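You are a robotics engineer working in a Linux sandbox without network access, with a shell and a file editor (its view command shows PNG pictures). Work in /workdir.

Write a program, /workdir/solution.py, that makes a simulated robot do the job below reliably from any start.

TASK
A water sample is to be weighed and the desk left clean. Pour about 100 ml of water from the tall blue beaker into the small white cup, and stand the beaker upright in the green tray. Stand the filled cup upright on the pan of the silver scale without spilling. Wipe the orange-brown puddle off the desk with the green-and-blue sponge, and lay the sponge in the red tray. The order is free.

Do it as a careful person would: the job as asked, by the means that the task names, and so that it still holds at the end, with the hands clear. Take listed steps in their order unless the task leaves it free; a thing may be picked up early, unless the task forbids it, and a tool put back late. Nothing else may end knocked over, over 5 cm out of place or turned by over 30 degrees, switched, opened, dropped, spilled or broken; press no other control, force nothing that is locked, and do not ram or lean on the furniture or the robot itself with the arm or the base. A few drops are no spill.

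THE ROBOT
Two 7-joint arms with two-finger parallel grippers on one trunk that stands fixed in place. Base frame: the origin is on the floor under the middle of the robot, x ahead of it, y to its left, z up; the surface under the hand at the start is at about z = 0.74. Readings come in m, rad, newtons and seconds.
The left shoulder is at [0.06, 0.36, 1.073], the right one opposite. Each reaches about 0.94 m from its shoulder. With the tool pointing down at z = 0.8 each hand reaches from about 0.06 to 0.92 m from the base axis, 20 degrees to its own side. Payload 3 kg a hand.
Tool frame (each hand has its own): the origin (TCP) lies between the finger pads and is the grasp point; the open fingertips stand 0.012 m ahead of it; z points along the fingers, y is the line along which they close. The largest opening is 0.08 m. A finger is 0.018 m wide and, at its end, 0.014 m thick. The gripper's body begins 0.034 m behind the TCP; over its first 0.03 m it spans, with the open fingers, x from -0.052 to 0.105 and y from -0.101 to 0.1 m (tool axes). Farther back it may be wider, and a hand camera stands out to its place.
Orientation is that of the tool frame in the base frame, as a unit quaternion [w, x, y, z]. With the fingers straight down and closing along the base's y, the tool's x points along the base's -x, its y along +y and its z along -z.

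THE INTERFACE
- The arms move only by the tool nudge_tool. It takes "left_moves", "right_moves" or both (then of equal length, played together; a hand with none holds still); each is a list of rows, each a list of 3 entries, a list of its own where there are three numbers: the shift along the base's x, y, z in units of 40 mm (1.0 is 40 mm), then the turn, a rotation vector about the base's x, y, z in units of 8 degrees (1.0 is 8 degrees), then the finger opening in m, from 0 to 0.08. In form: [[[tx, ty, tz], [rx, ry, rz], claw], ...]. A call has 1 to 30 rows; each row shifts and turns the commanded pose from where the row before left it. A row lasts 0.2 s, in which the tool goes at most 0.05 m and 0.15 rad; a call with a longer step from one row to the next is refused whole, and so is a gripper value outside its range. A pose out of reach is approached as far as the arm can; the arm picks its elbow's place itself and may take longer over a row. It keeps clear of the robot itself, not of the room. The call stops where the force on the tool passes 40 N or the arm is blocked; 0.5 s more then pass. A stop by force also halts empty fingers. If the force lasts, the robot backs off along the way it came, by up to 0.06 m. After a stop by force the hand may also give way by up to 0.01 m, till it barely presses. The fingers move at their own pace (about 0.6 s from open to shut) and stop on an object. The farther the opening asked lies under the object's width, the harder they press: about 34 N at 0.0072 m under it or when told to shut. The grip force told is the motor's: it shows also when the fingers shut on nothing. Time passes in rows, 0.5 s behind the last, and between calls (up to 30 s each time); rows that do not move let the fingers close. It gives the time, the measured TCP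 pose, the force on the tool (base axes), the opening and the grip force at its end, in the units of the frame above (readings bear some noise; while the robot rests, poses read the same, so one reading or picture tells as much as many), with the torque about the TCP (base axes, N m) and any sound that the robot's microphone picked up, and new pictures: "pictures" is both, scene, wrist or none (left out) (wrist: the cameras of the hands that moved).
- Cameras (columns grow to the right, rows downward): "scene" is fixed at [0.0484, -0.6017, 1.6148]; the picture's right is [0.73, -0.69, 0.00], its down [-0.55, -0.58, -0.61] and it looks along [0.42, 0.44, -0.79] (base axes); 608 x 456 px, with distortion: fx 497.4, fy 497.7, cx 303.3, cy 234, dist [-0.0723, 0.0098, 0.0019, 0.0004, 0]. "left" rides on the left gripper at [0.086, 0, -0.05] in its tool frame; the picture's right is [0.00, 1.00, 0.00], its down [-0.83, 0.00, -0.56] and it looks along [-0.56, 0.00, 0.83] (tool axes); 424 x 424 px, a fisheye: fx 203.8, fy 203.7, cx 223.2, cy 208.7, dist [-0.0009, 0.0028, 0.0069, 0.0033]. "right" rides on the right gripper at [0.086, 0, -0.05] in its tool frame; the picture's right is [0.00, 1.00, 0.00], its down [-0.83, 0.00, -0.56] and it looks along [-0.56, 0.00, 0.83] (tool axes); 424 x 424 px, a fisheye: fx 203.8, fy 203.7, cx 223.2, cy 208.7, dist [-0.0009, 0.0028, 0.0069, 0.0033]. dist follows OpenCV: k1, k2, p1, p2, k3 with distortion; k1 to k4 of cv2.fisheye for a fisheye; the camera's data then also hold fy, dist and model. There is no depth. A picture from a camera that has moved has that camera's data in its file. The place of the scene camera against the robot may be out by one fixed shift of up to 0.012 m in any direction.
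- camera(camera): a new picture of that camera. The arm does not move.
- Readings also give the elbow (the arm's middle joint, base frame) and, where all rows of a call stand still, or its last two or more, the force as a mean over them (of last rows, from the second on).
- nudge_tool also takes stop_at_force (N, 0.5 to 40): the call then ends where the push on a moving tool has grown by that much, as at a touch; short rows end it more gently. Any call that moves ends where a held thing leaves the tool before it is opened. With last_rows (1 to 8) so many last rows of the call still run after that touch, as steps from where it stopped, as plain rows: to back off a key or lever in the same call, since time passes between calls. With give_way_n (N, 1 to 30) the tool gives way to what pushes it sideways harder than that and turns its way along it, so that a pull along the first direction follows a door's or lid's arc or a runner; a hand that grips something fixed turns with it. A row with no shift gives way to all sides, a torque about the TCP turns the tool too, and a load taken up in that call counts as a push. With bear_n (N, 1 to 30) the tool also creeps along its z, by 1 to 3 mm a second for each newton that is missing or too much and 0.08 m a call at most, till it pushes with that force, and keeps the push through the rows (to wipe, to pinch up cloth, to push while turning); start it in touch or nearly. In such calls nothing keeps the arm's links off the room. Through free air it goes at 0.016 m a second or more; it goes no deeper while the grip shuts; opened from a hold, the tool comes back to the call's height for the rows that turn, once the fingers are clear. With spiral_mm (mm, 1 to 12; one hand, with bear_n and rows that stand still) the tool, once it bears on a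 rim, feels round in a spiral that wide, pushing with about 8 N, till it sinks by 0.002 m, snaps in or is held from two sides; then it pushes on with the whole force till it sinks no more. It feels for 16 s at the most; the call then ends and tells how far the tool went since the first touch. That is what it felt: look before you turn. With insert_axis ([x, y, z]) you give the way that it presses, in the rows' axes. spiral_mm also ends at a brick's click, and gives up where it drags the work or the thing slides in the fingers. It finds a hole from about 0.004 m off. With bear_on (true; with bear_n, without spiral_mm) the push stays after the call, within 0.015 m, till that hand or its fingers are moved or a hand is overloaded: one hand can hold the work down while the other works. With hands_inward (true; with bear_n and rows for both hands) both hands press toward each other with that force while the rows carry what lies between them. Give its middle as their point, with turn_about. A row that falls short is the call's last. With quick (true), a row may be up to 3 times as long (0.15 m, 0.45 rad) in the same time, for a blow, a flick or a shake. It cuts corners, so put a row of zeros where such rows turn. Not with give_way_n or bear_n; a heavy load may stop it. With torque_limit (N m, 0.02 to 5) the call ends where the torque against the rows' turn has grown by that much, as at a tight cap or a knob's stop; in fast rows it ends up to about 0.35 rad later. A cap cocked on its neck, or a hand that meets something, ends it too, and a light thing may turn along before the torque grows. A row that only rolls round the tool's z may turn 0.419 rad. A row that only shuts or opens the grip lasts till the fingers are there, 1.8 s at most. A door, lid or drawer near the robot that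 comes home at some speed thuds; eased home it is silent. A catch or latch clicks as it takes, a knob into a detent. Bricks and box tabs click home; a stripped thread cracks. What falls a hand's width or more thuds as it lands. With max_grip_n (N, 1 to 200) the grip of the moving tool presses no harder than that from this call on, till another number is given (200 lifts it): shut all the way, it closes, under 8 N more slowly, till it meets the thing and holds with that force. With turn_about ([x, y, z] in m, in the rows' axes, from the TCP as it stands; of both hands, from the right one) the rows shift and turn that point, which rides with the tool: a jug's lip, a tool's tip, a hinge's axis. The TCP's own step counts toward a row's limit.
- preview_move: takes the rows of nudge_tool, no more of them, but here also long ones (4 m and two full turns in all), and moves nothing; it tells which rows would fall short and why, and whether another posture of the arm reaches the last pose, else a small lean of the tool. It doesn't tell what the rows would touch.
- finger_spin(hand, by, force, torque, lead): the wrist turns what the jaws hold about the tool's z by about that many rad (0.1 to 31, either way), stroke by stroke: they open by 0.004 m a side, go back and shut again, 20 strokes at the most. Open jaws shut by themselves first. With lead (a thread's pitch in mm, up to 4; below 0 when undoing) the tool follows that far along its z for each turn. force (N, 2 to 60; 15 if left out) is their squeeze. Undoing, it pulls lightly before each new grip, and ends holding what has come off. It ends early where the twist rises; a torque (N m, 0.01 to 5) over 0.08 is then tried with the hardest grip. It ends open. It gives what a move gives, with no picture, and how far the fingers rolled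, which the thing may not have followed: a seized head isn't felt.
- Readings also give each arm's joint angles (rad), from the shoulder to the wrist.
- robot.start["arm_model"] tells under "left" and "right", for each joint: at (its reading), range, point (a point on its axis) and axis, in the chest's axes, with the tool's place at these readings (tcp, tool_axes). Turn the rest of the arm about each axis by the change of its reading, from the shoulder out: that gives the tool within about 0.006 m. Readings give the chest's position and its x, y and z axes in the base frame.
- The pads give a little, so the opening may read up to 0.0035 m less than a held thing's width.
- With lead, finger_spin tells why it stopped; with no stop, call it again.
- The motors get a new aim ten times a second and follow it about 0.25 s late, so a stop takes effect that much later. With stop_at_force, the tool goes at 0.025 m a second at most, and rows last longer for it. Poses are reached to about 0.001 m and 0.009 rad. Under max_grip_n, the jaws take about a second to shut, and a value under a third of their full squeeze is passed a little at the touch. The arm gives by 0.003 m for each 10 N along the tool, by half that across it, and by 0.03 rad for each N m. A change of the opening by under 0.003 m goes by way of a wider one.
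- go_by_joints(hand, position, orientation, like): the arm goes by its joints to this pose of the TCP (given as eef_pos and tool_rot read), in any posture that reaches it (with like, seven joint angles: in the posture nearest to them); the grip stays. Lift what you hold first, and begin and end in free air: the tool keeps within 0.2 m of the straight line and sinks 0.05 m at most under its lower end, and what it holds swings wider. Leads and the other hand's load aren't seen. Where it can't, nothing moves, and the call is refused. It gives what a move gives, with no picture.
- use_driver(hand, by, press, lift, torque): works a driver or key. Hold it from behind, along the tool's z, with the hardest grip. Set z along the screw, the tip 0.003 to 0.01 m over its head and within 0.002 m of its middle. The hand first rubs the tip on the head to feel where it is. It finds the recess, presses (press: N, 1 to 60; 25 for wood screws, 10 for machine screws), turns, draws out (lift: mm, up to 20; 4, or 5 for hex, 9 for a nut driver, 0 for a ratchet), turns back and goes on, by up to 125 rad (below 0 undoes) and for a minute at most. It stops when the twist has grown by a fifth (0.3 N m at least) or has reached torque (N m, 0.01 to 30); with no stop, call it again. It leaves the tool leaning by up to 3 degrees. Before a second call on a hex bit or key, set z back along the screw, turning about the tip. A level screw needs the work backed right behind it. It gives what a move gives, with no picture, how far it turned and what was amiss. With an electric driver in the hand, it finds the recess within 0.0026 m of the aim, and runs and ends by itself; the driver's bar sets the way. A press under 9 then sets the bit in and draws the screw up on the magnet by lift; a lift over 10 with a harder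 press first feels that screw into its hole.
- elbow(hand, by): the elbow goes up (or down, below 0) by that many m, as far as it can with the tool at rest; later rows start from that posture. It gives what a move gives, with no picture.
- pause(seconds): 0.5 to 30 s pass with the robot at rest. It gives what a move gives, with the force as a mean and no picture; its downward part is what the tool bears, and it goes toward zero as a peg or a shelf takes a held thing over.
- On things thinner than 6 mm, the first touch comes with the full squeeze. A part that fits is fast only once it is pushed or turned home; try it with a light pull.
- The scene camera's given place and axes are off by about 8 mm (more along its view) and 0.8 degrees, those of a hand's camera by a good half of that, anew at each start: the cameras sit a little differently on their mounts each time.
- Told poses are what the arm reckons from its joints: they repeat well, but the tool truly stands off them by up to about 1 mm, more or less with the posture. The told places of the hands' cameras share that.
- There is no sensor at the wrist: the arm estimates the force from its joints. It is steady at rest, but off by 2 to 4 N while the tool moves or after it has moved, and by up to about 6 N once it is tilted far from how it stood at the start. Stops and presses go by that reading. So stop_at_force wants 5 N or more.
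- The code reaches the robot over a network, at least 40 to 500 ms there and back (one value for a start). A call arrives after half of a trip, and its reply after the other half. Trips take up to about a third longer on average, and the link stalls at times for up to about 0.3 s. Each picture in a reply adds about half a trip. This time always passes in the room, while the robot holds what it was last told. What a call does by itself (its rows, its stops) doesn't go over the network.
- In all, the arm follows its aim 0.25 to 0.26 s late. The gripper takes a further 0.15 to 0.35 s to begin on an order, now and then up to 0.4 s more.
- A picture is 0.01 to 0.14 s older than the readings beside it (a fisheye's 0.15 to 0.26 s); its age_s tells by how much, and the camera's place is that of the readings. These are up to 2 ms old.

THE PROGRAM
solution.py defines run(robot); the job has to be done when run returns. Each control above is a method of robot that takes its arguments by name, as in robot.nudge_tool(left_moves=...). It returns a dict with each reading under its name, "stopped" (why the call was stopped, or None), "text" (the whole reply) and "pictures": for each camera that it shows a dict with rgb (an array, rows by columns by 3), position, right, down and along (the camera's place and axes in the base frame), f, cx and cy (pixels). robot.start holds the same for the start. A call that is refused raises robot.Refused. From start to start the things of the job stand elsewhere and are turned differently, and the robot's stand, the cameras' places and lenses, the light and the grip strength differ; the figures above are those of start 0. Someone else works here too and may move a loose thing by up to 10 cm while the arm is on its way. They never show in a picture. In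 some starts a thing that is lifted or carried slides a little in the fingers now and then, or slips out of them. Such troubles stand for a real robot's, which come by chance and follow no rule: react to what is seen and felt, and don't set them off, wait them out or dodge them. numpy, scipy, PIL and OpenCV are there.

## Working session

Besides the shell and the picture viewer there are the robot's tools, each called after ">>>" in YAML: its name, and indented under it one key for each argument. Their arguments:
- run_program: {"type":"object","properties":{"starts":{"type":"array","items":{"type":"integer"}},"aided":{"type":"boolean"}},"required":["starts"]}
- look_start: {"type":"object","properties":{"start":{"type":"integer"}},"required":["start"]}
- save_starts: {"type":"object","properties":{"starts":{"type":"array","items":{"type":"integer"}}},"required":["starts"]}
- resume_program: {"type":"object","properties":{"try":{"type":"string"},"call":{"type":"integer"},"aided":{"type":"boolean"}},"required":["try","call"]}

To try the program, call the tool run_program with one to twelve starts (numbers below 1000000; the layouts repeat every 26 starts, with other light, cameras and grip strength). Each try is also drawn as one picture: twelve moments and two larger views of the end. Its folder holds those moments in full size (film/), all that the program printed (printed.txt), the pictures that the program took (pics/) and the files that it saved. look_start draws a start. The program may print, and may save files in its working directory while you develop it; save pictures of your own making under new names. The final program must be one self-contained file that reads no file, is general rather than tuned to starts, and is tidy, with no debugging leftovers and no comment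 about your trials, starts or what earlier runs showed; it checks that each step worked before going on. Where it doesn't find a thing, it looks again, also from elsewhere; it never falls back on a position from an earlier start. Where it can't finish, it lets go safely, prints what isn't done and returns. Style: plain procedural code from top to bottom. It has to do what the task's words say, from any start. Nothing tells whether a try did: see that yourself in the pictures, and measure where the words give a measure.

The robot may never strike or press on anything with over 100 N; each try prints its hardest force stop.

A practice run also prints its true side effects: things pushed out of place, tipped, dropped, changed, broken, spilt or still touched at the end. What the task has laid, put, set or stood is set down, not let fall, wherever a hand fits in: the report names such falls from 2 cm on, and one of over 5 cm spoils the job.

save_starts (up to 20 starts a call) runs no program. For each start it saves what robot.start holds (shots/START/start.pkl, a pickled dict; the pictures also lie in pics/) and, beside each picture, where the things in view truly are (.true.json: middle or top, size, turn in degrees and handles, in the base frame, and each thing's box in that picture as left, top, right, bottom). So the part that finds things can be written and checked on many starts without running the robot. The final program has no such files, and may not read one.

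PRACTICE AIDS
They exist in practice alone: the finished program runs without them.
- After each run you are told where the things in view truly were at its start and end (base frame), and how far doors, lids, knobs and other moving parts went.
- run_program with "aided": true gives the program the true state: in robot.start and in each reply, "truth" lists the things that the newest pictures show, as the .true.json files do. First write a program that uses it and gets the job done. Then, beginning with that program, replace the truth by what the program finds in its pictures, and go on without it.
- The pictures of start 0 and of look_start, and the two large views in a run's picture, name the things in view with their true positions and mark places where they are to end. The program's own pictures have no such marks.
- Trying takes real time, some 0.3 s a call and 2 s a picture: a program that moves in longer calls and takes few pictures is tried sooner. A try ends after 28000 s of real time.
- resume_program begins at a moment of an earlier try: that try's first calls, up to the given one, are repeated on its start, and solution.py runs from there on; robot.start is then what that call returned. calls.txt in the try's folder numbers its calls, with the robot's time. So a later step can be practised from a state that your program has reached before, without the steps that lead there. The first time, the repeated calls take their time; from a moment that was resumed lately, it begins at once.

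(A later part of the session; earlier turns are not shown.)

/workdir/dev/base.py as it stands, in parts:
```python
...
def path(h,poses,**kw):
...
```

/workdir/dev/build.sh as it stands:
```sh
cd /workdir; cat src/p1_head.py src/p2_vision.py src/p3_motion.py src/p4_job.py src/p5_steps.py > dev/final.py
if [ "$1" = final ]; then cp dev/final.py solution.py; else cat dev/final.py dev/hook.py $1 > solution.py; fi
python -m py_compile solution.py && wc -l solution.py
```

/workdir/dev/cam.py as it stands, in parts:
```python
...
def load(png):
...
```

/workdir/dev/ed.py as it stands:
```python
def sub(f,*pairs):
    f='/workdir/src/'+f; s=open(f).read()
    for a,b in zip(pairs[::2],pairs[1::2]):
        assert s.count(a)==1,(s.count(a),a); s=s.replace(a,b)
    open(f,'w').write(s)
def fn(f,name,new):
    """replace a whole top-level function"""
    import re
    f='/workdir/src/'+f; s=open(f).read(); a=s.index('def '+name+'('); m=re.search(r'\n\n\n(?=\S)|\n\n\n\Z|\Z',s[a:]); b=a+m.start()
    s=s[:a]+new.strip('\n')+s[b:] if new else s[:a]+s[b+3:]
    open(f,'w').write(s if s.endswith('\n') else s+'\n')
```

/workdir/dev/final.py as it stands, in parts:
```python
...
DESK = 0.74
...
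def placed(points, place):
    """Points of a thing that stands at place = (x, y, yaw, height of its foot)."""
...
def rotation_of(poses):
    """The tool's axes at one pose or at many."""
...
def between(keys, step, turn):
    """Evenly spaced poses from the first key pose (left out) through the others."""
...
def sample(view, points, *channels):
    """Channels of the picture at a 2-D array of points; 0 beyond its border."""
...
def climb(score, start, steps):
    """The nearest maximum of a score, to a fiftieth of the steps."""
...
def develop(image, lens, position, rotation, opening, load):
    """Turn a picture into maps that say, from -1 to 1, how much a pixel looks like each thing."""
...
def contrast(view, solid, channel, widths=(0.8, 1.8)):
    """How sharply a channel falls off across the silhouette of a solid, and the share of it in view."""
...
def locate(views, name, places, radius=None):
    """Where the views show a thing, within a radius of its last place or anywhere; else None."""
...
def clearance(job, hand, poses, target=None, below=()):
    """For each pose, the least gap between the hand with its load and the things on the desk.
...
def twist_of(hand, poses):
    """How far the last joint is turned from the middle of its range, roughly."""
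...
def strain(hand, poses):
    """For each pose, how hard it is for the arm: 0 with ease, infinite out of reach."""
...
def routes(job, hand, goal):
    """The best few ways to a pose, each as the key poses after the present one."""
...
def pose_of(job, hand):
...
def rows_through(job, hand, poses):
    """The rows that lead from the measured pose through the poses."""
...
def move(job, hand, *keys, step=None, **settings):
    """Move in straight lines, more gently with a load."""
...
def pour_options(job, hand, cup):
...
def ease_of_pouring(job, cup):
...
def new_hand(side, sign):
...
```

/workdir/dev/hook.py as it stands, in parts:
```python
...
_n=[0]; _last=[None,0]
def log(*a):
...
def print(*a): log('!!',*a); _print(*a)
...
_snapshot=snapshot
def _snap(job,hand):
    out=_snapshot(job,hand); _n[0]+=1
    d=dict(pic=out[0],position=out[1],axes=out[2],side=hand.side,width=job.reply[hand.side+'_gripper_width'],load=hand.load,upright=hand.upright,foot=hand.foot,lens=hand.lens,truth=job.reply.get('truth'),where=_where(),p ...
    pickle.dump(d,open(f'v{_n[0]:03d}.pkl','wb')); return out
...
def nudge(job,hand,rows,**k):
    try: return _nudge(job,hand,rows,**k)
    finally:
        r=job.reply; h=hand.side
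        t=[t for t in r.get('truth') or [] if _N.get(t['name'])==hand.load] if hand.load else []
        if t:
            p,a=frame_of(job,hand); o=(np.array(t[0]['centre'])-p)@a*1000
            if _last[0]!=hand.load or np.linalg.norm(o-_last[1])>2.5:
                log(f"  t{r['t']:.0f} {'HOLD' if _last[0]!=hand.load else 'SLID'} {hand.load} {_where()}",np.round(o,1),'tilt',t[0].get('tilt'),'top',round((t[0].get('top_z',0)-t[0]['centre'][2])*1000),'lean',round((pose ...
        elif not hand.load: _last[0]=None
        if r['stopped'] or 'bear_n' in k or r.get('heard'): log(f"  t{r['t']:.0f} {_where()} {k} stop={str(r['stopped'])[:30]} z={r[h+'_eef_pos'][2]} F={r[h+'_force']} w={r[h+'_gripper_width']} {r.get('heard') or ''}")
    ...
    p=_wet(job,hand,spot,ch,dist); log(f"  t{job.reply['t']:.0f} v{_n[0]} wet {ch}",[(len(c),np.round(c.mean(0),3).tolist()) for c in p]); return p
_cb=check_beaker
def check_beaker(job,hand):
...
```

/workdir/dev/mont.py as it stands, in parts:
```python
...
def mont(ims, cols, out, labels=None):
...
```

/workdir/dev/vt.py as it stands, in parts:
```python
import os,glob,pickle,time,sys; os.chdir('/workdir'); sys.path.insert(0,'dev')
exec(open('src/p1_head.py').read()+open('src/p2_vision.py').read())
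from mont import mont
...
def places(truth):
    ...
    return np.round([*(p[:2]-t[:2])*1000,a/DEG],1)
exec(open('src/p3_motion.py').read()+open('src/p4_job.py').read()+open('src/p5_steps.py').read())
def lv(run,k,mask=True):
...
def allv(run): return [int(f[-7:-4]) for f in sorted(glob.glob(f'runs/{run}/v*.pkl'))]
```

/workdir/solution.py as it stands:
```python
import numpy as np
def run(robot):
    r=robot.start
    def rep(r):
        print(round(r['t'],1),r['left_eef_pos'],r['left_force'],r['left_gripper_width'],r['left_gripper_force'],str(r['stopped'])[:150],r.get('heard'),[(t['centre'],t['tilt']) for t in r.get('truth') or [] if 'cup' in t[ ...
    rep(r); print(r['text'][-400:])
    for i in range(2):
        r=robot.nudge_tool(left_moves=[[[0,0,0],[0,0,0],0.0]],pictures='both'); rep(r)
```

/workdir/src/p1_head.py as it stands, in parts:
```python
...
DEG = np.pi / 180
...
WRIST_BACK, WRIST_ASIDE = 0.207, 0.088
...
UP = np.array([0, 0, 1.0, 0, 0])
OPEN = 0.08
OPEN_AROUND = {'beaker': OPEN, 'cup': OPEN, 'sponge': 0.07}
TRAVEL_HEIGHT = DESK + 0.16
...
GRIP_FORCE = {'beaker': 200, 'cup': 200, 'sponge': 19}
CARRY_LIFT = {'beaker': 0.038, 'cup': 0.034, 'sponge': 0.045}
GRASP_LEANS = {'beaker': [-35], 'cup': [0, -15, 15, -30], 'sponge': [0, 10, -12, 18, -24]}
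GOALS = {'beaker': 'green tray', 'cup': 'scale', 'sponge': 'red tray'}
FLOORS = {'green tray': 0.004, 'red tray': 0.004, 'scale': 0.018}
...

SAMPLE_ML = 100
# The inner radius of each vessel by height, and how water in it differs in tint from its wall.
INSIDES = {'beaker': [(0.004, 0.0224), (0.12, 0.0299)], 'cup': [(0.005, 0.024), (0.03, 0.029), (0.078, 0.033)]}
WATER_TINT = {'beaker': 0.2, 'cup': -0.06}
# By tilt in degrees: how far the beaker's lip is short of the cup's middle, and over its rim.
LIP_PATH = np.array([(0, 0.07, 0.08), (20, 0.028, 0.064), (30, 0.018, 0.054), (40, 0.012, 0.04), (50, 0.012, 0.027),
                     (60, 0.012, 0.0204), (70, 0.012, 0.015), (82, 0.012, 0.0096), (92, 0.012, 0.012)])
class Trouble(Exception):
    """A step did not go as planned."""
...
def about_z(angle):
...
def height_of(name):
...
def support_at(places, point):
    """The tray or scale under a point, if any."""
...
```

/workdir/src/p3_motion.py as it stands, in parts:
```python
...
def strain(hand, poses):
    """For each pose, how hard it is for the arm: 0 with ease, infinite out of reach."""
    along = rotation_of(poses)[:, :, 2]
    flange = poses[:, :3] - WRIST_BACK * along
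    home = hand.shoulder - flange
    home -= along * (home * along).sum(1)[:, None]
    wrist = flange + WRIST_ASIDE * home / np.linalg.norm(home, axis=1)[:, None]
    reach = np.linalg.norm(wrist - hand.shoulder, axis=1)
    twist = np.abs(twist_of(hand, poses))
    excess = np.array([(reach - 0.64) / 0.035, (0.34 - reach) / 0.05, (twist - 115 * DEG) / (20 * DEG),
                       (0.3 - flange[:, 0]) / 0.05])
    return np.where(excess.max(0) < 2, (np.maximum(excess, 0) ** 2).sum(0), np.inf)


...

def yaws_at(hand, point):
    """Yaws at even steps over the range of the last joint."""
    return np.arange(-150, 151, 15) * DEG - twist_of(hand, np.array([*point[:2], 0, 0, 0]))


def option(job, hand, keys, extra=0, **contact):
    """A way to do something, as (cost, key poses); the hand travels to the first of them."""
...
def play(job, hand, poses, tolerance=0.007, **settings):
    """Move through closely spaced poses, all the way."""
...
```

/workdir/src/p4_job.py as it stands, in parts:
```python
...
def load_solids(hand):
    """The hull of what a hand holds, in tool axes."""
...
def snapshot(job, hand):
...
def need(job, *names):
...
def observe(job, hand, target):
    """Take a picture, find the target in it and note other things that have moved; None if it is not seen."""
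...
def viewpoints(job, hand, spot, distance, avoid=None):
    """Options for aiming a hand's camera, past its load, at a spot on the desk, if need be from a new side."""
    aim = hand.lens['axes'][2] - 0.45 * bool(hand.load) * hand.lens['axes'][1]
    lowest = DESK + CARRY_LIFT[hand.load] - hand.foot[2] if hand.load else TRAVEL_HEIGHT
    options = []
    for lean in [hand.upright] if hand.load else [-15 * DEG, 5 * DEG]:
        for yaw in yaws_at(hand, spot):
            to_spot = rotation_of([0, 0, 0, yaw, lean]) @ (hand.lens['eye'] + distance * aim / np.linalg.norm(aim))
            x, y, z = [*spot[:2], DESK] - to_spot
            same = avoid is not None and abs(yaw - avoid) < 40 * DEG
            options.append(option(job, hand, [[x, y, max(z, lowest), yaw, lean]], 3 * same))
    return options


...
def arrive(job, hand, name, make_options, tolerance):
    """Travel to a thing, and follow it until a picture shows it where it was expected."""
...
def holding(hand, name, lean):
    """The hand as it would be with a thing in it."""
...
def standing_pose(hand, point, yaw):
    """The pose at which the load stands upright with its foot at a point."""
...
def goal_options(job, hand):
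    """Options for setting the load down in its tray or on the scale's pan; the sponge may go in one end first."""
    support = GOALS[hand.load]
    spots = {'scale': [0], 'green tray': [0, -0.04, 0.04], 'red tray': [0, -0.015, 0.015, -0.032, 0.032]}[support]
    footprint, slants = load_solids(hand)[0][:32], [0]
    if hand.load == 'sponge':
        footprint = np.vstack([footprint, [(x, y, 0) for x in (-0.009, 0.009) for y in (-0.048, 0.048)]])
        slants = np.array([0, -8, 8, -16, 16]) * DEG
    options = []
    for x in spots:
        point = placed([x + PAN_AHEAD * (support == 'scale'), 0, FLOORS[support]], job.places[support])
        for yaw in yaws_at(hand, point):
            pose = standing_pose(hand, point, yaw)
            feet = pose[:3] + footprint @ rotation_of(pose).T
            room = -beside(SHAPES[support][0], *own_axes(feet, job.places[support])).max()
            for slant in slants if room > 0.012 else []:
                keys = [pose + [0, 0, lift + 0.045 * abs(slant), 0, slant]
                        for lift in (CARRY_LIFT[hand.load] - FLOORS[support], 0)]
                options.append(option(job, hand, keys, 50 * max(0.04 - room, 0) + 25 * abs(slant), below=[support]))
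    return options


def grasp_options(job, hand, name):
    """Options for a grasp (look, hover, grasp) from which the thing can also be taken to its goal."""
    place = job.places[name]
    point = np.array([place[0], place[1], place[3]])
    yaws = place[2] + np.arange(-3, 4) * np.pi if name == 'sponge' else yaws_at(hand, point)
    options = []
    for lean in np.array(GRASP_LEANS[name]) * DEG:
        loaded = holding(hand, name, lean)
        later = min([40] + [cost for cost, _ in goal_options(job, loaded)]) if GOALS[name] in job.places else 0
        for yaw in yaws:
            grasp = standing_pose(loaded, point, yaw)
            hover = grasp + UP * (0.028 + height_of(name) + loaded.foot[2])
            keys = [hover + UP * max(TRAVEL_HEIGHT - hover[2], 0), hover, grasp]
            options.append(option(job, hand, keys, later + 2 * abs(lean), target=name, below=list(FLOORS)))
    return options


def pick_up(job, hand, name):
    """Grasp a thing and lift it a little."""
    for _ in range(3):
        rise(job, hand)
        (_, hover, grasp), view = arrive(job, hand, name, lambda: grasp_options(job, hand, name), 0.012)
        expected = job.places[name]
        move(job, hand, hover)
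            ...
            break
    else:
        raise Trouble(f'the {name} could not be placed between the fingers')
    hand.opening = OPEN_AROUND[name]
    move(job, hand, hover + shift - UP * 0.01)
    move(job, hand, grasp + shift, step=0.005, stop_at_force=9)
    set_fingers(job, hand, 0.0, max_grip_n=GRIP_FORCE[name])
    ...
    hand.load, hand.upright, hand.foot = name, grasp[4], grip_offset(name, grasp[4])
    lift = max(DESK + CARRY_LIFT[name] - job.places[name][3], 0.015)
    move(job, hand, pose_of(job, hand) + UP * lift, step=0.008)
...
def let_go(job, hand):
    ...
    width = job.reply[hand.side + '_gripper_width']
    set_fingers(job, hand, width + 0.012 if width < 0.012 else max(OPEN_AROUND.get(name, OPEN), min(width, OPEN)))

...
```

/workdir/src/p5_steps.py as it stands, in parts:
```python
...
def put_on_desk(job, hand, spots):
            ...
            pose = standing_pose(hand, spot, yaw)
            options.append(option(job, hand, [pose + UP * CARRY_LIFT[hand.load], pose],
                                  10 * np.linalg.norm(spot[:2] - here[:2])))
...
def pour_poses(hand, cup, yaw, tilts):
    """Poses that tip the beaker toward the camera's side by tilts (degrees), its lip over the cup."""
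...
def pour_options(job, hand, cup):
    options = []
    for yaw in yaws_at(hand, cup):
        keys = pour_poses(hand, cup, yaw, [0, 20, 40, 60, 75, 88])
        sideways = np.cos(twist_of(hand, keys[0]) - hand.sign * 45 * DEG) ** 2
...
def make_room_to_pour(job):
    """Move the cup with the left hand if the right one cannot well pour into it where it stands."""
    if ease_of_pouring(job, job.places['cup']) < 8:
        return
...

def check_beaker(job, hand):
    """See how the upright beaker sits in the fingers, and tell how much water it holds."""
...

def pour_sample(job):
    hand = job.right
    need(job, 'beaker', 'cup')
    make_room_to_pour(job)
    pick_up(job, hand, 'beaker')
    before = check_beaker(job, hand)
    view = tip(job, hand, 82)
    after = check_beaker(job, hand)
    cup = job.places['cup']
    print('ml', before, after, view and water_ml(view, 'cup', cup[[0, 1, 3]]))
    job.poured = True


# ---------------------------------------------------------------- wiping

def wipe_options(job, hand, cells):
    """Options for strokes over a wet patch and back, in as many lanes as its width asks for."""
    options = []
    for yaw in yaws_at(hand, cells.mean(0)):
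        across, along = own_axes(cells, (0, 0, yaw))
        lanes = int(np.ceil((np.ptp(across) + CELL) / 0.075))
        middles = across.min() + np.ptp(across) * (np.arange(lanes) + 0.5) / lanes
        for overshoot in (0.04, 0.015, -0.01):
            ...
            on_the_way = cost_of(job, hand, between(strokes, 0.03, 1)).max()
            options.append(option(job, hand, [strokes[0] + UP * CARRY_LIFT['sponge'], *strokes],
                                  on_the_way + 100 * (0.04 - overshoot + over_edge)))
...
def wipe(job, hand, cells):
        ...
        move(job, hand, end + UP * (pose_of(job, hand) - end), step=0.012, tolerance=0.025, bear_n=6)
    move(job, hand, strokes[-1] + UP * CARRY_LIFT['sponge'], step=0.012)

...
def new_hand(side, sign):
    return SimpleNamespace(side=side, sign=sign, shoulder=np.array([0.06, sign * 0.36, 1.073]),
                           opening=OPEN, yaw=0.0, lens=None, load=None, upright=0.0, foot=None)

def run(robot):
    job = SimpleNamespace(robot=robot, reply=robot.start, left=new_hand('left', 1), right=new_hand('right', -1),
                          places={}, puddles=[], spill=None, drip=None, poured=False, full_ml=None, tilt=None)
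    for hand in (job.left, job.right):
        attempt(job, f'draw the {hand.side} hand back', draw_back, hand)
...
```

```bash
cd /workdir; cat > dev/scales.py <<'E'
# usage: scales.py run-prefix...  -> dev/v.png with the scale's display after the cup was set down
from vt import *
ims=[];lab=[]
for pre in sys.argv[1:]:
  for run in sorted(os.path.basename(r) for r in glob.glob(f'runs/{pre}*')):
    ks=[k for k in allv(run) if (lambda d:'put_away' in d['where'] and 'arrive' not in d['where'] and d['side']=='left' and not d['load'] and 'cup' in d['places'] and d['places']['cup'][3]>.75 and np.linalg.norm(d['pose'][:2]-d['places']['cup'][:2])<.05)(pickle.load(open(f'runs/{run}/v{k:03d}.pkl','rb')))]
    if not ks: continue
    v,d=lv(run,ks[-1]); sc=d['places']['scale']
    g=np.mgrid[-0.062:-0.108:-0.0004,0.045:-0.045:-0.0004].transpose(1,2,0)
    pts=placed(np.dstack([g,np.full(g.shape[:2],.018)]).reshape(-1,3),sc).reshape(*g.shape[:2],3)
    im=sample(dict(v,raw=v['raw'].astype(np.float32)),pts,'raw')[0]; im=np.clip(im/np.percentile(im,90)*230,0,255).astype(np.uint8)[:,:,::-1]
    ims.append(np.ascontiguousarray(im)); lab.append(run.split('start')[1])
mont(ims,6,'dev/v.png',lab); print('ok')
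E
python dev/scales.py 018 021
cat > dev/t1.py <<'E'
from vt import *
v,d=lv('021_start54',9); job=SimpleNamespace(places=d['places'])
hand=SimpleNamespace(side='right', sign=-1, shoulder=np.array([0.06,-0.36,1.073]),opening=0,yaw=d['pose'][3],lens=None,load='beaker',upright=d['upright'],foot=d['foot'])
job.right=hand
q=d['pose']; job.reply={'right_eef_pos':q[:3],'right_tool_rot':np.roll(Rotation.from_matrix(d['axes']).as_quat(),1)}
for c,k in pour_options(job,hand,job.places['cup']): print(round(c,1),round(k[0,3]/DEG),strain(hand,k).round(1),clearance(job,hand,k,target='cup').round(3), len(routes(job,hand,k[0])) if np.isfinite(c) else '')
print(ease_of_pouring(job,job.places['cup']))
v,d=lv('021_start54',41); job=SimpleNamespace(places=d['places']); print(job.places['sponge']/[1,1,DEG,1])
hand=SimpleNamespace(side='left', sign=1, shoulder=np.array([0.06,0.36,1.073]),opening=0,yaw=d['pose'][3],lens=None,load=None,upright=0,foot=None)
job.reply={'left_eef_pos':d['pose'][:3],'left_tool_rot':np.roll(Rotation.from_matrix(d['axes']).as_quat(),1)}
for c,k in grasp_options(job,hand,'sponge'):
    if abs(twist_of(hand,k[0]))<3.2: print(round(c,1),np.round(k[0,3:]/DEG),round(twist_of(hand,k[0])/DEG),strain(hand,k).round(1),clearance(job,hand,k,target='sponge',below=list(FLOORS)).round(3), len(routes(job,hand,k[0])) if np.isfinite(c) else '')
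E
python dev/t1.py
```

```text
ok
inf -67 [1.8 2.2 2.4 2.5 2.7 3.6] [0.001 0.046 0.044 0.048 0.063 0.061] 
inf -52 [0.5 0.5 0.6 0.7 0.7 0.8] [-0.044  0.028  0.026  0.031  0.048  0.063] 
inf -37 [inf 0.3 0.  0.  0.  0. ] [-0.079  0.018  0.017  0.022  0.043  0.063] 
inf -22 [inf 1.8 0.  0.  0.  0. ] [-0.024  0.016  0.012  0.021  0.043  0.063] 
inf -7 [inf inf  0.  0.  0.  0.] [-0.     0.016  0.01   0.021  0.043  0.063] 
inf 8 [inf inf  0.  0.  0.  0.] [0.013 0.015 0.011 0.021 0.043 0.063] 
inf 23 [inf inf 0.1 0.  0.  0. ] [0.013 0.016 0.012 0.021 0.043 0.063] 
inf 38 [inf inf 0.1 0.  0.  0. ] [0.013 0.019 0.017 0.026 0.046 0.063] 
inf 53 [inf inf 0.1 0.  0.  0. ] [0.02  0.026 0.024 0.03  0.05  0.063] 
inf 68 [inf inf  0.  0.  0.  0.] [0.02  0.024 0.02  0.028 0.05  0.063] 
inf 83 [inf inf  0.  0.  0.  0.] [0.02  0.024 0.019 0.028 0.05  0.063] 
inf 98 [inf 1.8 0.  0.  0.  0. ] [0.02  0.023 0.019 0.028 0.05  0.063] 
inf 113 [inf 0.3 0.  0.  0.  0. ] [0.02  0.024 0.021 0.029 0.051 0.043] 
6.9 128 [0.2 0.  0.  0.  0.  0. ] [0.027 0.03  0.03  0.041 0.038 0.005] 3
inf 143 [0.  0.  0.  0.  0.1 0.9] [ 0.048  0.049  0.052  0.066  0.029 -0.018] 
inf 158 [0.  0.  0.  0.  1.2 3.9] [0.074 0.073 0.078 0.093 0.037 0.003] 
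inf 173 [0.  0.  0.  0.2 3.1 inf] [0.097 0.096 0.105 0.094 0.06  0.044] 
inf 188 [0.  0.  0.  0.4 inf inf] [0.12  0.119 0.125 0.094 0.067 0.05 ] 
inf 203 [0.  0.  0.  0.7 inf inf] [0.14  0.138 0.135 0.096 0.07  0.053] 
inf 218 [1.  1.  1.  1.8 inf inf] [0.146 0.143 0.12  0.1   0.074 0.058] 
inf 233 [3.5 3.3 3.3 3.9 inf inf] [0.143 0.118 0.107 0.105 0.081 0.063] 
6.922094925299221
[  0.33240294   0.37712133 -78.75068938   0.74      ]
inf [-79.   0.] -37 [inf inf inf] [0.191 0.091 0.053] 
inf [101.   0.] 143 [inf inf inf] [0.191 0.091 0.053] 
inf [-79.  10.] -37 [inf inf inf] [0.175 0.075 0.037] 
inf [101.  10.] 143 [inf inf inf] [0.175 0.075 0.037] 
inf [-79. -12.] -37 [inf inf inf] [0.186 0.086 0.048] 
inf [101. -12.] 143 [inf inf inf] [0.186 0.086 0.048] 
inf [-79.  18.] -37 [inf inf inf] [0.162 0.062 0.024] 
inf [101.  18.] 143 [inf inf inf] [0.162 0.062 0.024] 
inf [-79. -24.] -37 [inf inf inf] [0.176 0.076 0.038] 
inf [101. -24.] 143 [inf inf inf] [0.176 0.076 0.038] 
```

View /workdir/dev/v.png

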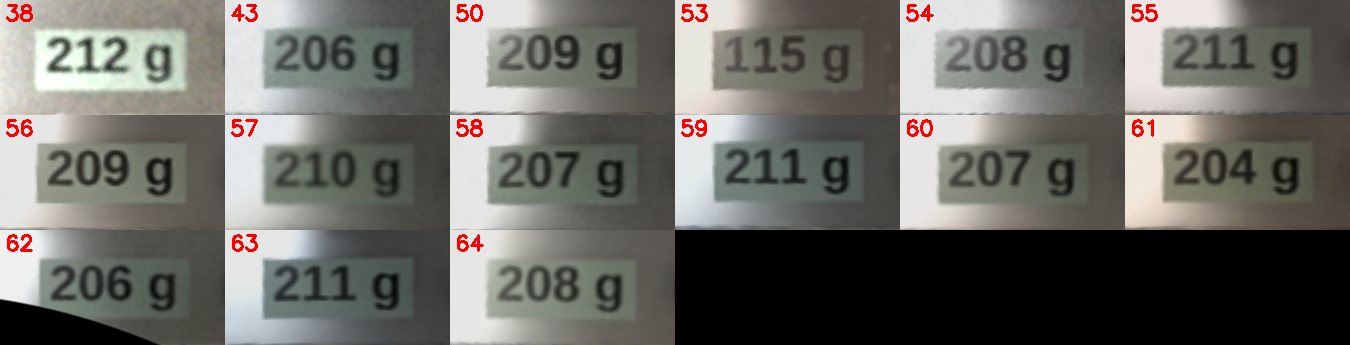

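```bash
cd /workdir; cat > dev/probe.py <<'E'


def run(robot):
    job = SimpleNamespace(robot=robot, reply=robot.start, left=new_hand('left', 1), right=new_hand('right', -1), places={})
    print([j['range'] for j in robot.start['arm_model']['left']['joints']] if 'joints' in robot.start['arm_model']['left'] else robot.start['arm_model']['left'])
    hand=job.left
    for h in (job.left,job.right):
        pose = pose_of(job, h); move(job, h, [min(pose[0], 0.4), *pose[1:]]); move(job,h,[0.37, h.sign * 0.48, DESK + 0.38, 0, 0])
    home=np.array([0.37, 0.48, DESK + 0.38, 0, 0])
    for x in (0.29,0.33):
      for y in (0.2,0.3,0.37,0.45):
        out=''
        for yaw in (-120,-80,-40,0,40,80):
          for lean in (0,):
            k=np.array([[x,y,z,yaw*DEG,lean*DEG] for z in (0.9,0.8,0.762)])
            rows=rows_through(job,hand,between([pose_of(job,hand),*k],9,1.0))
            t=robot.preview_move(left_moves=rows)['text']
            out+=f' {yaw}:'+('ok' if 'would fall short' not in t else 'X')
            if 'would fall short' in t: last=t
        print(x,y,out)
    try: print(last[:500])
    except Exception: pass
    for z in (0.9,0.81):
        try: move(job,hand,[0.332,0.377,z,-79*DEG,0])
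        except Trouble as e: print(e)
        print(np.round(pose_of(job,hand),4),job.reply['left_joint angles'],job.reply['left_elbow'],job.reply['t'])
    move(job,hand,[0.332,0.377,0.9,-79*DEG,0]); move(job,hand,[0.4,0.05,0.9,-79*DEG,0]); print(job.reply['left_joint angles'])
E
cat dev/final.py dev/probe.py > solution.py; python -m py_compile solution.py
```

```text
(no output)
```

>>> run_program:
  starts: [54]
  aided: true

```text
start 54: the program ran to its end; ended at 22 s after 56 calls; force stops 0; side effects: sponge was laid on the spill, not wiped over it; picture: runs/023_start54/film.png
truly, at the start (base frame, m): blue beaker middle [0.471, -0.195, 0.8], turned -82.0 degrees; small white cup middle [0.613, 0.076, 0.779], turned 0.0 degrees; green pass tray middle [0.461, -0.447, 0.752], turned -52.0 degrees; kitchen scale pan top [0.702, 0.27, 0.758], turned -90.0 degrees; sponge middle [0.332, 0.373, 0.756]; red rework tray middle [0.784, 0.04, 0.752], turned 90.0 degrees; small monitor middle [0.794, -0.304, 0.932], turned 90.0 degrees; kitchen scale tare button middle [0.598, 0.215, 0.759], slid to -0.0 (shut 0.0, open 0.002); kitchen scale middle [0.684, 0.27, 0.749], turned -90.0 degrees
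truly, at the end (base frame, m): blue beaker middle [0.471, -0.195, 0.8], turned -82.0 degrees; small white cup middle [0.613, 0.076, 0.779], turned 0.0 degrees; green pass tray middle [0.461, -0.447, 0.752], turned -52.0 degrees; kitchen scale pan top [0.702, 0.27, 0.758], turned -90.0 degrees; sponge middle [0.332, 0.373, 0.756]; red rework tray middle [0.784, 0.04, 0.752], turned 90.0 degrees; kitchen scale tare button middle [0.598, 0.215, 0.759], slid to -0.0 (shut 0.0, open 0.002); kitchen scale middle [0.684, 0.27, 0.749], turned -90.0 degrees
truly, parts that move: kitchen scale tare button slides from 0 (shut) to 2 (open) mm: -0 at the start, -0 to -0 on the way, -0 at the end
{'at': [0.13107, -0.2522, 0.15324, 2.12267, 0.0377, 1.27025, 0.26791], 'range': [[-2.86234, 2.86234], [-1.72788, 1.72788], [-2.86234, 2.86234], [0.10472, 3.03687], [-2.86234, 2.86234], [-0.57596, 3.12414], [-3.64774, 2.07694]], 'point': [[0.06, 0.36, 0.0], [0.06, 0.36, 0.0], [-0.0182, 0.3703, 0.306], [0.0584, 0.3475, 0.3263], [0.4348, 0.2409, 0.2907], [0.4348, 0.2409, 0.2907], [0.5195, 0.2178, 0.1836]], 'axis': [[0.0, 0.0, -1.0], [0.1308, 0.9914, 0.0], [0.2475, -0.0326, -0.9683], [0.2758, 0.9605, 0.0381], [-0.9207, 0.2525, 0.2977], [0.2652, 0.9642, 0.0021], [0.0011, -0.0025, 1.0]], 'slides': [False, False, False, False, False, False, False], 'tcp': [0.5194, 0.2181, 0.0836], 'tool_axes': [[-1.0, 0.0004, 0.0011], [0.0004, 1.0, 0.0025], [-0.0011, 0.0025, -1.0]]}
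0.29 0.2  -120:ok -80:ok -40:ok 0:ok 40:ok 80:ok
0.29 0.3  -120:X -80:X -40:X 0:X 40:X 80:X
0.29 0.37  -120:X -80:X -40:X 0:X 40:X 80:X
0.29 0.45  -120:X -80:X -40:X 0:X 40:X 80:X
0.33 0.2  -120:ok -80:ok -40:ok 0:ok 40:ok 80:ok
0.33 0.3  -120:ok -80:ok -40:ok 0:ok 40:ok 80:ok
0.33 0.37  -120:ok -80:ok -40:ok 0:ok 40:ok 80:ok
0.33 0.45  -120:ok -80:ok -40:ok 0:ok 40:ok 80:ok
left hand would fall short: row 2, 3, 4 (row 2: joint 2, 4 at its end (1 is at the shoulder); short by 0.012 m and 0.07 rad; another posture of the arm reaches the last pose)
[ 0.333   0.3761  0.9001 -1.3782  0.0031] [0.733, -0.859, -1.103, 3.032, -1.023, 0.909, -0.77] [-0.0501, 0.559, 1.308] 17.1
the left hand did not arrive: it fell short
[ 0.3326  0.3771  0.8984 -1.3754  0.0031] [0.731, -0.852, -1.107, 3.033, -1.026, 0.902, -0.768] [-0.0499, 0.5581, 1.3089] 17.9
[2.03, 0.138, -1.264, 2.529, 0.241, 0.583, -0.805]
```

```bash
cd /workdir; cat > solution.py <<'E'
import numpy as np
def run(robot):
    def rep(r):
        print(round(r['t'],1),r['left_eef_pos'],r['left_gripper_width'],str(r['stopped'])[:50],[(t['centre'],t['tilt']) for t in r.get('truth') or [] if 'cup' in t['name']])
    rep(robot.start)
    r=robot.nudge_tool(left_moves=[[[0,0,0.15],[0,0,0],0.0]]*2); rep(r)
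    r=robot.nudge_tool(left_moves=[[[-0.4,0,0],[0,0,0],0.08]]*6); rep(r)
    r=robot.nudge_tool(left_moves=[[[0,0,0.8],[0,0,0],0.08]]*4,pictures='wrist'); rep(r)
E
cat > dev/t1.py <<'E'
from vt import *
hand=SimpleNamespace(side='left', sign=1, shoulder=np.array([0.06,0.36,1.073]),opening=0,yaw=0,lens=None,load=None,upright=0,foot=None)
job=SimpleNamespace(places={})
def reach(poses):
    along = rotation_of(poses)[:, :, 2]; flange = poses[:, :3] - WRIST_BACK * along
    home = hand.shoulder - flange; home -= along * (home * along).sum(1)[:, None]
    return np.linalg.norm(flange + WRIST_ASIDE * home / np.linalg.norm(home, axis=1)[:, None] - hand.shoulder, axis=1)
for name,leans,skews in (('now',[0,10,-12,18,-24],[0]),('skew',[0,10,-12,18,-24],[0,-20,20]),('skew30',[0,10,-12,18,-24,-32],[0,-20,20])):
  print(name)
  for x in (0.29,0.31,0.33,0.35):
    row=[]
    for y in (0.2,0.26,0.31,0.36,0.41,0.46):
        worst=9
        for yaw in np.arange(-90,90,10):
            best=0
            for lean in leans:
              for sk in skews:
                for k in (-1,0,1):
                    P=np.array([[x,y,z,(yaw+sk+180*k)*DEG,lean*DEG] for z in (.9,.8,.762)])
                    if abs(twist_of(hand,P[0]))<150*DEG and (P[:,:3]-WRIST_BACK*rotation_of(P)[:,:,2])[:,0].min()>.2: best=max(best,reach(P).min())
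            worst=min(worst,best)
        row.append(round(worst,3))
    print(' ',x,*row)
E
python dev/t1.py; python - <<'E'
import glob,json
for s in range(26):
    f=sorted(glob.glob(f'/workdir/shots/{s}/*.true.json')+glob.glob(f'/workdir/shots/{s}/pics/*.true.json'))
    T={}
    for g in f:
        j=json.load(open(g)); j=j if isinstance(j,list) else j.get('things',j)
        for t in j: T[t['name']]=t
    if 'sponge' in T: print(s,T['sponge']['centre'][:2],end='; ')
E
```

```text
now
  0.29 0.214 0.185 0.169 0.16 0.169 0.185
  0.31 0.226 0.199 0.185 0.179 0.185 0.199
  0.33 0.24 0.215 0.202 0.197 0.202 0.215
  0.35 0.257 0.233 0.22 0.216 0.22 0.233
skew
  0.29 0.242 0.213 0.197 0.189 0.197 0.213
  0.31 0.255 0.228 0.214 0.208 0.214 0.228
  0.33 0.269 0.244 0.231 0.226 0.231 0.244
  0.35 0.286 0.263 0.25 0.245 0.25 0.263
skew30
  0.29 0.261 0.232 0.215 0.207 0.215 0.232
  0.31 0.273 0.246 0.232 0.225 0.232 0.246
  0.33 0.285 0.26 0.248 0.243 0.248 0.26
  0.35 0.303 0.279 0.266 0.262 0.266 0.279
0 [0.351, 0.105]; 1 [0.426, 0.243]; 2 [0.332, 0.373]; 3 [0.367, 0.268]; 4 [0.421, 0.078]; 5 [0.52, 0.001]; 6 [0.403, 0.271]; 7 [0.376, 0.084]; 8 [0.306, 0.167]; 9 [0.367, 0.127]; 10 [0.485, -0.053]; 11 [0.355, 0.154]; 12 [0.398, 0.237]; 13 [0.422, 0.36]; 14 [0.426, 0.255]; 15 [0.414, 0.247]; 16 [0.354, 0.195]; 17 [0.333, 0.386]; 18 [0.355, 0.238]; 19 [0.398, 0.21]; 20 [0.452, 0.136]; 21 [0.319, 0.278]; 22 [0.509, 0.126]; 23 [0.325, 0.19]; 24 [0.329, 0.321]; 25 [0.552, 0.142]; 
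```

>>> resume_program:
  try: "021_start53"
  call: 67
  aided: true

```text
start 53: the program ran to its end; ended at 136 s after 3 calls; force stops 0; side effects: sponge was laid on the spill, not wiped over it; picture: runs/024_start53/film.png
truly, at the start (base frame, m): blue beaker middle [0.628, -0.303, 0.8], turned -153.0 degrees; small white cup middle [0.601, 0.031, 0.779], turned 36.0 degrees; green pass tray middle [0.401, -0.47, 0.752], turned -93.0 degrees; kitchen scale pan top [0.67, 0.22, 0.758], turned -90.0 degrees; sponge middle [0.426, 0.243, 0.756]; red rework tray middle [0.752, -0.01, 0.752], turned 90.0 degrees; small monitor middle [0.761, -0.354, 0.932], turned 90.0 degrees; kitchen scale tare button middle [0.566, 0.165, 0.759], slid to -0.0 (shut 0.0, open 0.002); kitchen scale middle [0.652, 0.22, 0.749], turned -90.0 degrees
truly, at the end (base frame, m): blue beaker middle [0.402, -0.469, 0.804], turned 121.0 degrees; small white cup middle [0.577, 0.029, 0.779], turned 40.0 degrees; green pass tray middle [0.401, -0.47, 0.752], turned -93.0 degrees; kitchen scale pan top [0.67, 0.22, 0.758], turned -90.0 degrees; sponge middle [0.426, 0.243, 0.756]; red rework tray middle [0.752, -0.01, 0.752], turned 90.0 degrees; kitchen scale tare button middle [0.566, 0.165, 0.759], slid to -0.0 (shut 0.0, open 0.002); kitchen scale middle [0.652, 0.22, 0.749], turned -90.0 degrees
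truly, parts that move: kitchen scale tare button slides from 0 (shut) to 2 (open) mm: -0 at the start, -0 to -0 on the way, -0 at the end
130.4 [0.6004, 0.0315, 0.8291] 0.0691 None [([0.601, 0.031, 0.813], 0)]
131.6 [0.6006, 0.0314, 0.8413] 0.0691 None [([0.601, 0.031, 0.825], 0)]
133.7 [0.5051, 0.0311, 0.8414] 0.0801 None [([0.577, 0.029, 0.779], 0)]
135.3 [0.5048, 0.0316, 0.9696] 0.0801 None [([0.577, 0.029, 0.779], 0)]
```

```bash
cd /workdir/src; cat > /tmp/e.py <<'E'
from ed import *
sub('p1_head.py',
"CARRY_LIFT = {'beaker': 0.038, 'cup': 0.034, 'sponge': 0.045}\n","# Low enough for a fall to do no harm, high enough to clear a rim after a slide in the fingers.\nCARRY_LIFT = 0.046\n",
"'sponge': [0, 10, -12, 18, -24]}","'sponge': [0, 10, -12, 18, -24, -32]}",
"SAMPLE_ML = 100\n","""SAMPLE_ML = 100
# A beaker with FULL_ML in it gives the sample when tipped to POUR_TILT degrees.
FULL_ML, POUR_TILT, MOST_TILT, ML_PER_DEGREE = 160, 82.3, 90, 4.7
""",
"'cup': [(0.005, 0.024), (0.03, 0.029), (0.078, 0.033)]}","'cup': [(0.005, 0.0225), (0.03, 0.0287), (0.078, 0.033)]}",
"(0, 0.07, 0.08), (20, 0.028, 0.064)","(0, 0.07, 0.088), (20, 0.028, 0.064)",
"OPEN_AROUND = {'beaker': OPEN, 'cup': OPEN, 'sponge': 0.07}","RELEASE = {'beaker': OPEN, 'cup': OPEN, 'sponge': 0.07}")
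sub('p3_motion.py',"(0.34 - reach) / 0.05,","(0.325 - reach) / 0.05,",
'''def yaws_at(hand, point):
    """Yaws at even steps over the range of the last joint."""
    return np.arange(-150, 151, 15) * DEG''','''def yaws_at(hand, point, step=15):
    """Yaws at even steps (degrees) over the range of the last joint."""
    return np.arange(-150, 151, step) * DEG''')
fn('p4_job.py','look','''
def seat_beaker(hand, position, axes):
    """Note how the beaker sits in the fingers, in which it may have slid."""
    def fit(foot, widths):
        solid, = load_solids(SimpleNamespace(load='beaker', foot=foot, upright=hand.upright))
        return contrast(hand.own_view, position + solid @ axes.T, 'blue', widths)[0]

    foot = max(hand.foot - np.outer(np.arange(0, 0.025, 0.004), UP[:3]), key=lambda foot: fit(foot, (3, 8)))
    foot = climb(lambda foot: fit(foot, (3, 8)), foot, 0.003)
    foot = climb(lambda foot: fit(foot, (1, 2)), foot, 0.001)
    if fit(foot, (3, 8)) > fit(hand.foot, (3, 8)) - 0.02 and np.linalg.norm(foot - hand.foot) < 0.03:
        hand.foot = foot


def look(job, hand):
    """A view of the desk past the hand and its load."""
    picture, position, axes = snapshot(job, hand)
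    opening = job.reply[hand.side + '_gripper_width']
    if hand.load == 'beaker':
        hand.own_view = develop(picture['rgb'], hand.lens, position, axes, opening, [])
        seat_beaker(hand, position, axes)
    return develop(picture['rgb'], hand.lens, position, axes, opening, load_solids(hand))
''')
sub('p4_job.py',"DESK + CARRY_LIFT[hand.load] - hand.foot[2]","DESK + CARRY_LIFT - hand.foot[2]",
"(CARRY_LIFT[hand.load] - FLOORS[support], 0)","(CARRY_LIFT - FLOORS[support], 0)",
"max(DESK + CARRY_LIFT[name] - job.places[name][3], 0.015)","DESK + CARRY_LIFT - job.places[name][3]",
"""    hand.opening = OPEN_AROUND[name]
    move(job, hand, hover + shift - UP * 0.01)
""","""    move(job, hand, hover + shift - UP * 0.01)
""",
"max(OPEN_AROUND.get(name, OPEN), min(width, OPEN))","max(RELEASE.get(name, OPEN), min(width, OPEN))")
fn('p4_job.py','grasp_options','''
def grasp_options(job, hand, name):
    """Options for a grasp (look, hover, grasp) from which the thing can also be taken to its goal."""
    place = job.places[name]
    point = place[[0, 1, 3]]
    if name == 'sponge':
        turns = [(place[2] + half * np.pi + skew, 6 * abs(skew)) for half in range(-3, 4) for skew in (0, -0.35, 0.35)]
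    else:
        turns = [(yaw, 0) for yaw in yaws_at(hand, point)]
    options = []
    for lean in np.array(GRASP_LEANS[name]) * DEG:
        loaded = holding(hand, name, lean)
        later = min([40] + [cost for cost, _ in goal_options(job, loaded)]) if GOALS[name] in job.places else 0
        for yaw, price in turns:
            grasp = standing_pose(loaded, point, yaw)
            hover = grasp + UP * (0.028 + height_of(name) + loaded.foot[2])
            keys = [hover + UP * max(TRAVEL_HEIGHT - hover[2], 0), hover, grasp]
            options.append(option(job, hand, keys, later + price + 3 * abs(lean),
                                  target=name, below=[support_at(job.places, point)]))
    return options
''')
sub('p5_steps.py',"pose + UP * CARRY_LIFT[hand.load], pose]","pose + UP * CARRY_LIFT, pose]",
"[strokes[0] + UP * CARRY_LIFT['sponge'], *strokes]","[strokes[0] + UP * CARRY_LIFT, *strokes]",
"strokes[-1] + UP * CARRY_LIFT['sponge'], step","strokes[-1] + UP * CARRY_LIFT, step",
"""    for yaw in yaws_at(hand, cup):
        keys = pour_poses(hand, cup, yaw, [0, 20, 40, 60, 75, 88])""","""    for yaw in yaws_at(hand, cup, 5):
        keys = pour_poses(hand, cup, yaw, [0, 20, 40, 60, 75, MOST_TILT - 2])""",
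"    if ease_of_pouring(job, job.places['cup']) < 8:","    if ease_of_pouring(job, job.places['cup']) < 6 and not job.cup_missed:",
"load=None, upright=0.0, foot=None)","load=None, upright=0.0, foot=None, own_view=None)",
"drip=None, poured=False, full_ml=None, tilt=None)","drip=None,\n                          full_ml=None, cup_missed=False, tipped=False, poured=False)")
fn('p5_steps.py','check_beaker','''
def beaker_ml(job, hand):
    """The water in the upright beaker, by the newest picture of the hand that holds it."""
    pose = pose_of(job, hand)
    return water_ml(hand.own_view, 'beaker', pose[:3] + about_z(pose[3]) @ hand.foot)


def poured_ml(job, hand, view, default):
    """The sample, by the level in the cup or by what the beaker has lost, whichever tells of more."""
    in_cup, left = water_ml(view, 'cup', job.places['cup'][[0, 1, 3]]), beaker_ml(job, hand)
    lost = None if left is None else min(job.full_ml, FULL_ML) - left
    return max((ml for ml in (in_cup, lost) if ml is not None), default=default)


def bring_to_cup(job, hand):
    """Bring the upright beaker next to the cup; return the yaw for pouring and a view of the cup."""
    job.cup_missed = True
    keys, view = arrive(job, hand, 'cup', lambda: pour_options(job, hand, job.places['cup']), 0.012)
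    job.cup_missed = False
    return keys[0, 3], view
''')
fn('p5_steps.py','tip','''
def tip(job, hand, yaw, tilt):
    """Tip the beaker that far and back, in one go so that it does not dribble; tell whether it was done."""
    expected = job.places['cup']
    move(job, hand, *pour_poses(hand, expected, yaw, [0, 20, 30, 36]))
    if not observe(job, hand, 'cup') or np.linalg.norm((job.places['cup'] - expected)[:2]) > 0.008:
        move(job, hand, *pour_poses(hand, expected, yaw, [30, 20, 0]))
        return False
    tilts = [*np.arange(tilt, 37, -3)[::-1], *np.arange(tilt - 7.5, 34, -7.5), 30]
    job.tipped, job.drip = True, expected[:2] + about_z(yaw)[:2, 0] * 0.08
    play(job, hand, pour_poses(hand, job.places['cup'], yaw, tilts))
    move(job, hand, *pour_poses(hand, job.places['cup'], yaw, [20, 0]))
    return True
''')
fn('p5_steps.py','pour_sample','''
def pour_sample(job):
    """Pour, measure, and top up if the sample is short."""
    hand = job.right
    need(job, 'beaker', 'cup')
    make_room_to_pour(job)
    pick_up(job, hand, 'beaker')
    look(job, hand)
    job.full_ml = job.full_ml or beaker_ml(job, hand) or FULL_ML
    tilt = POUR_TILT - max(job.full_ml - 1.05 * FULL_ML, 0) / ML_PER_DEGREE
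    went_all_the_way = False
    for _ in range(5):
        yaw, view = bring_to_cup(job, hand)
        sample_ml = poured_ml(job, hand, view, SAMPLE_ML * went_all_the_way) if job.tipped else 0
        if sample_ml > 0.86 * SAMPLE_ML:
            job.poured = True
            return
        if went_all_the_way:
            tilt = min(tilt + (SAMPLE_ML - sample_ml) / ML_PER_DEGREE - 2, MOST_TILT)
        went_all_the_way = tip(job, hand, yaw, tilt)
    raise Trouble('the cup has not got its sample')
''')
E
PYTHONPATH=../dev python /tmp/e.py; cd ..; python - <<'E'
s=open('dev/hook.py').read()
a=s.index('_cb=check_beaker')
s=s[:a]+'''_sb=seat_beaker
def seat_beaker(hand,position,axes):
    _sb(hand,position,axes); t=[t for t in _job[0].reply.get('truth') or [] if t['name']=='blue beaker']
    mid=(hand.foot+[0,0,.06])@rotation_of([0,0,0,0,hand.upright])
    log(f"    inhand v{_n[0]}",np.round(hand.foot*1000,1),'err',t and np.round((position+axes@mid-t[0]['centre'])*1000,1))
_wm=water_ml
def water_ml(view,name,foot):
    ml=_wm(view,name,foot); log(f'    ML v{_n[0]}',name,ml and round(ml)); return ml
_tip=tip
def tip(job,hand,yaw,tilt):
    log('    TIP',round(yaw/DEG),round(tilt,1)); return _tip(job,hand,yaw,tilt)
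'''
s=s.replace("_n=[0];","_n=[0]; _job=[None];").replace("out=_snapshot(job,hand);","_job[0]=job; out=_snapshot(job,hand);")
s=s.replace("np.linalg.norm(o-_last[1])>2.5","np.linalg.norm(o-_last[1])>(8 if hand.load=='sponge' else 4)")
open('dev/hook.py','w').write(s)
E
sh dev/build.sh; cat > dev/t1.py <<'E'
from vt import *
for run in sorted(os.path.basename(r) for r in glob.glob('runs/018*')+glob.glob('runs/021*')):
    out=[]
    for k in allv(run):
        d=pickle.load(open(f'runs/{run}/v{k:03d}.pkl','rb'))
        if d['load']=='beaker' and d['where'].endswith('tip>observe') and abs(d['pose'][4]-d['upright'])<.1:
            v,d=lv(run,k); out.append(('pour',round(water_ml(v,'cup',d['T']['cup'][[0,1,3]]) or -1)))
        if d['where'].endswith('put_away>observe') and d['side']=='left' and np.linalg.norm(d['pose'][:2]-d['places']['cup'][:2])<.05:
            v,d=lv(run,k); p=locate([v],'cup',d['places'],.14); out.append(('scale',round(water_ml(v,'cup',p[[0,1,3]]) or -1)))
    print(run,out)
E
python dev/t1.py
```

```text
1187 solution.py
018_start38 [('pour', 111), ('scale', 98)]
018_start43 [('pour', 94), ('scale', 97)]
018_start50 [('pour', 102), ('scale', 99)]
021_start53 [('pour', 98), ('scale', 11)]
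021_start54 [('pour', 101), ('scale', 97)]
021_start55 [('pour', 102), ('scale', 101)]
021_start56 [('pour', 105), ('scale', 98)]
021_start57 [('pour', 101), ('scale', 99)]
021_start58 [('pour', 98), ('scale', 97)]
021_start59 [('pour', 108), ('scale', 105)]
021_start60 [('pour', 104), ('scale', 97)]
021_start61 [('pour', 102), ('scale', 94)]
021_start62 [('pour', 98), ('scale', 97)]
021_start63 [('pour', 102), ('scale', 102)]
021_start64 [('pour', 102), ('scale', 101)]
```

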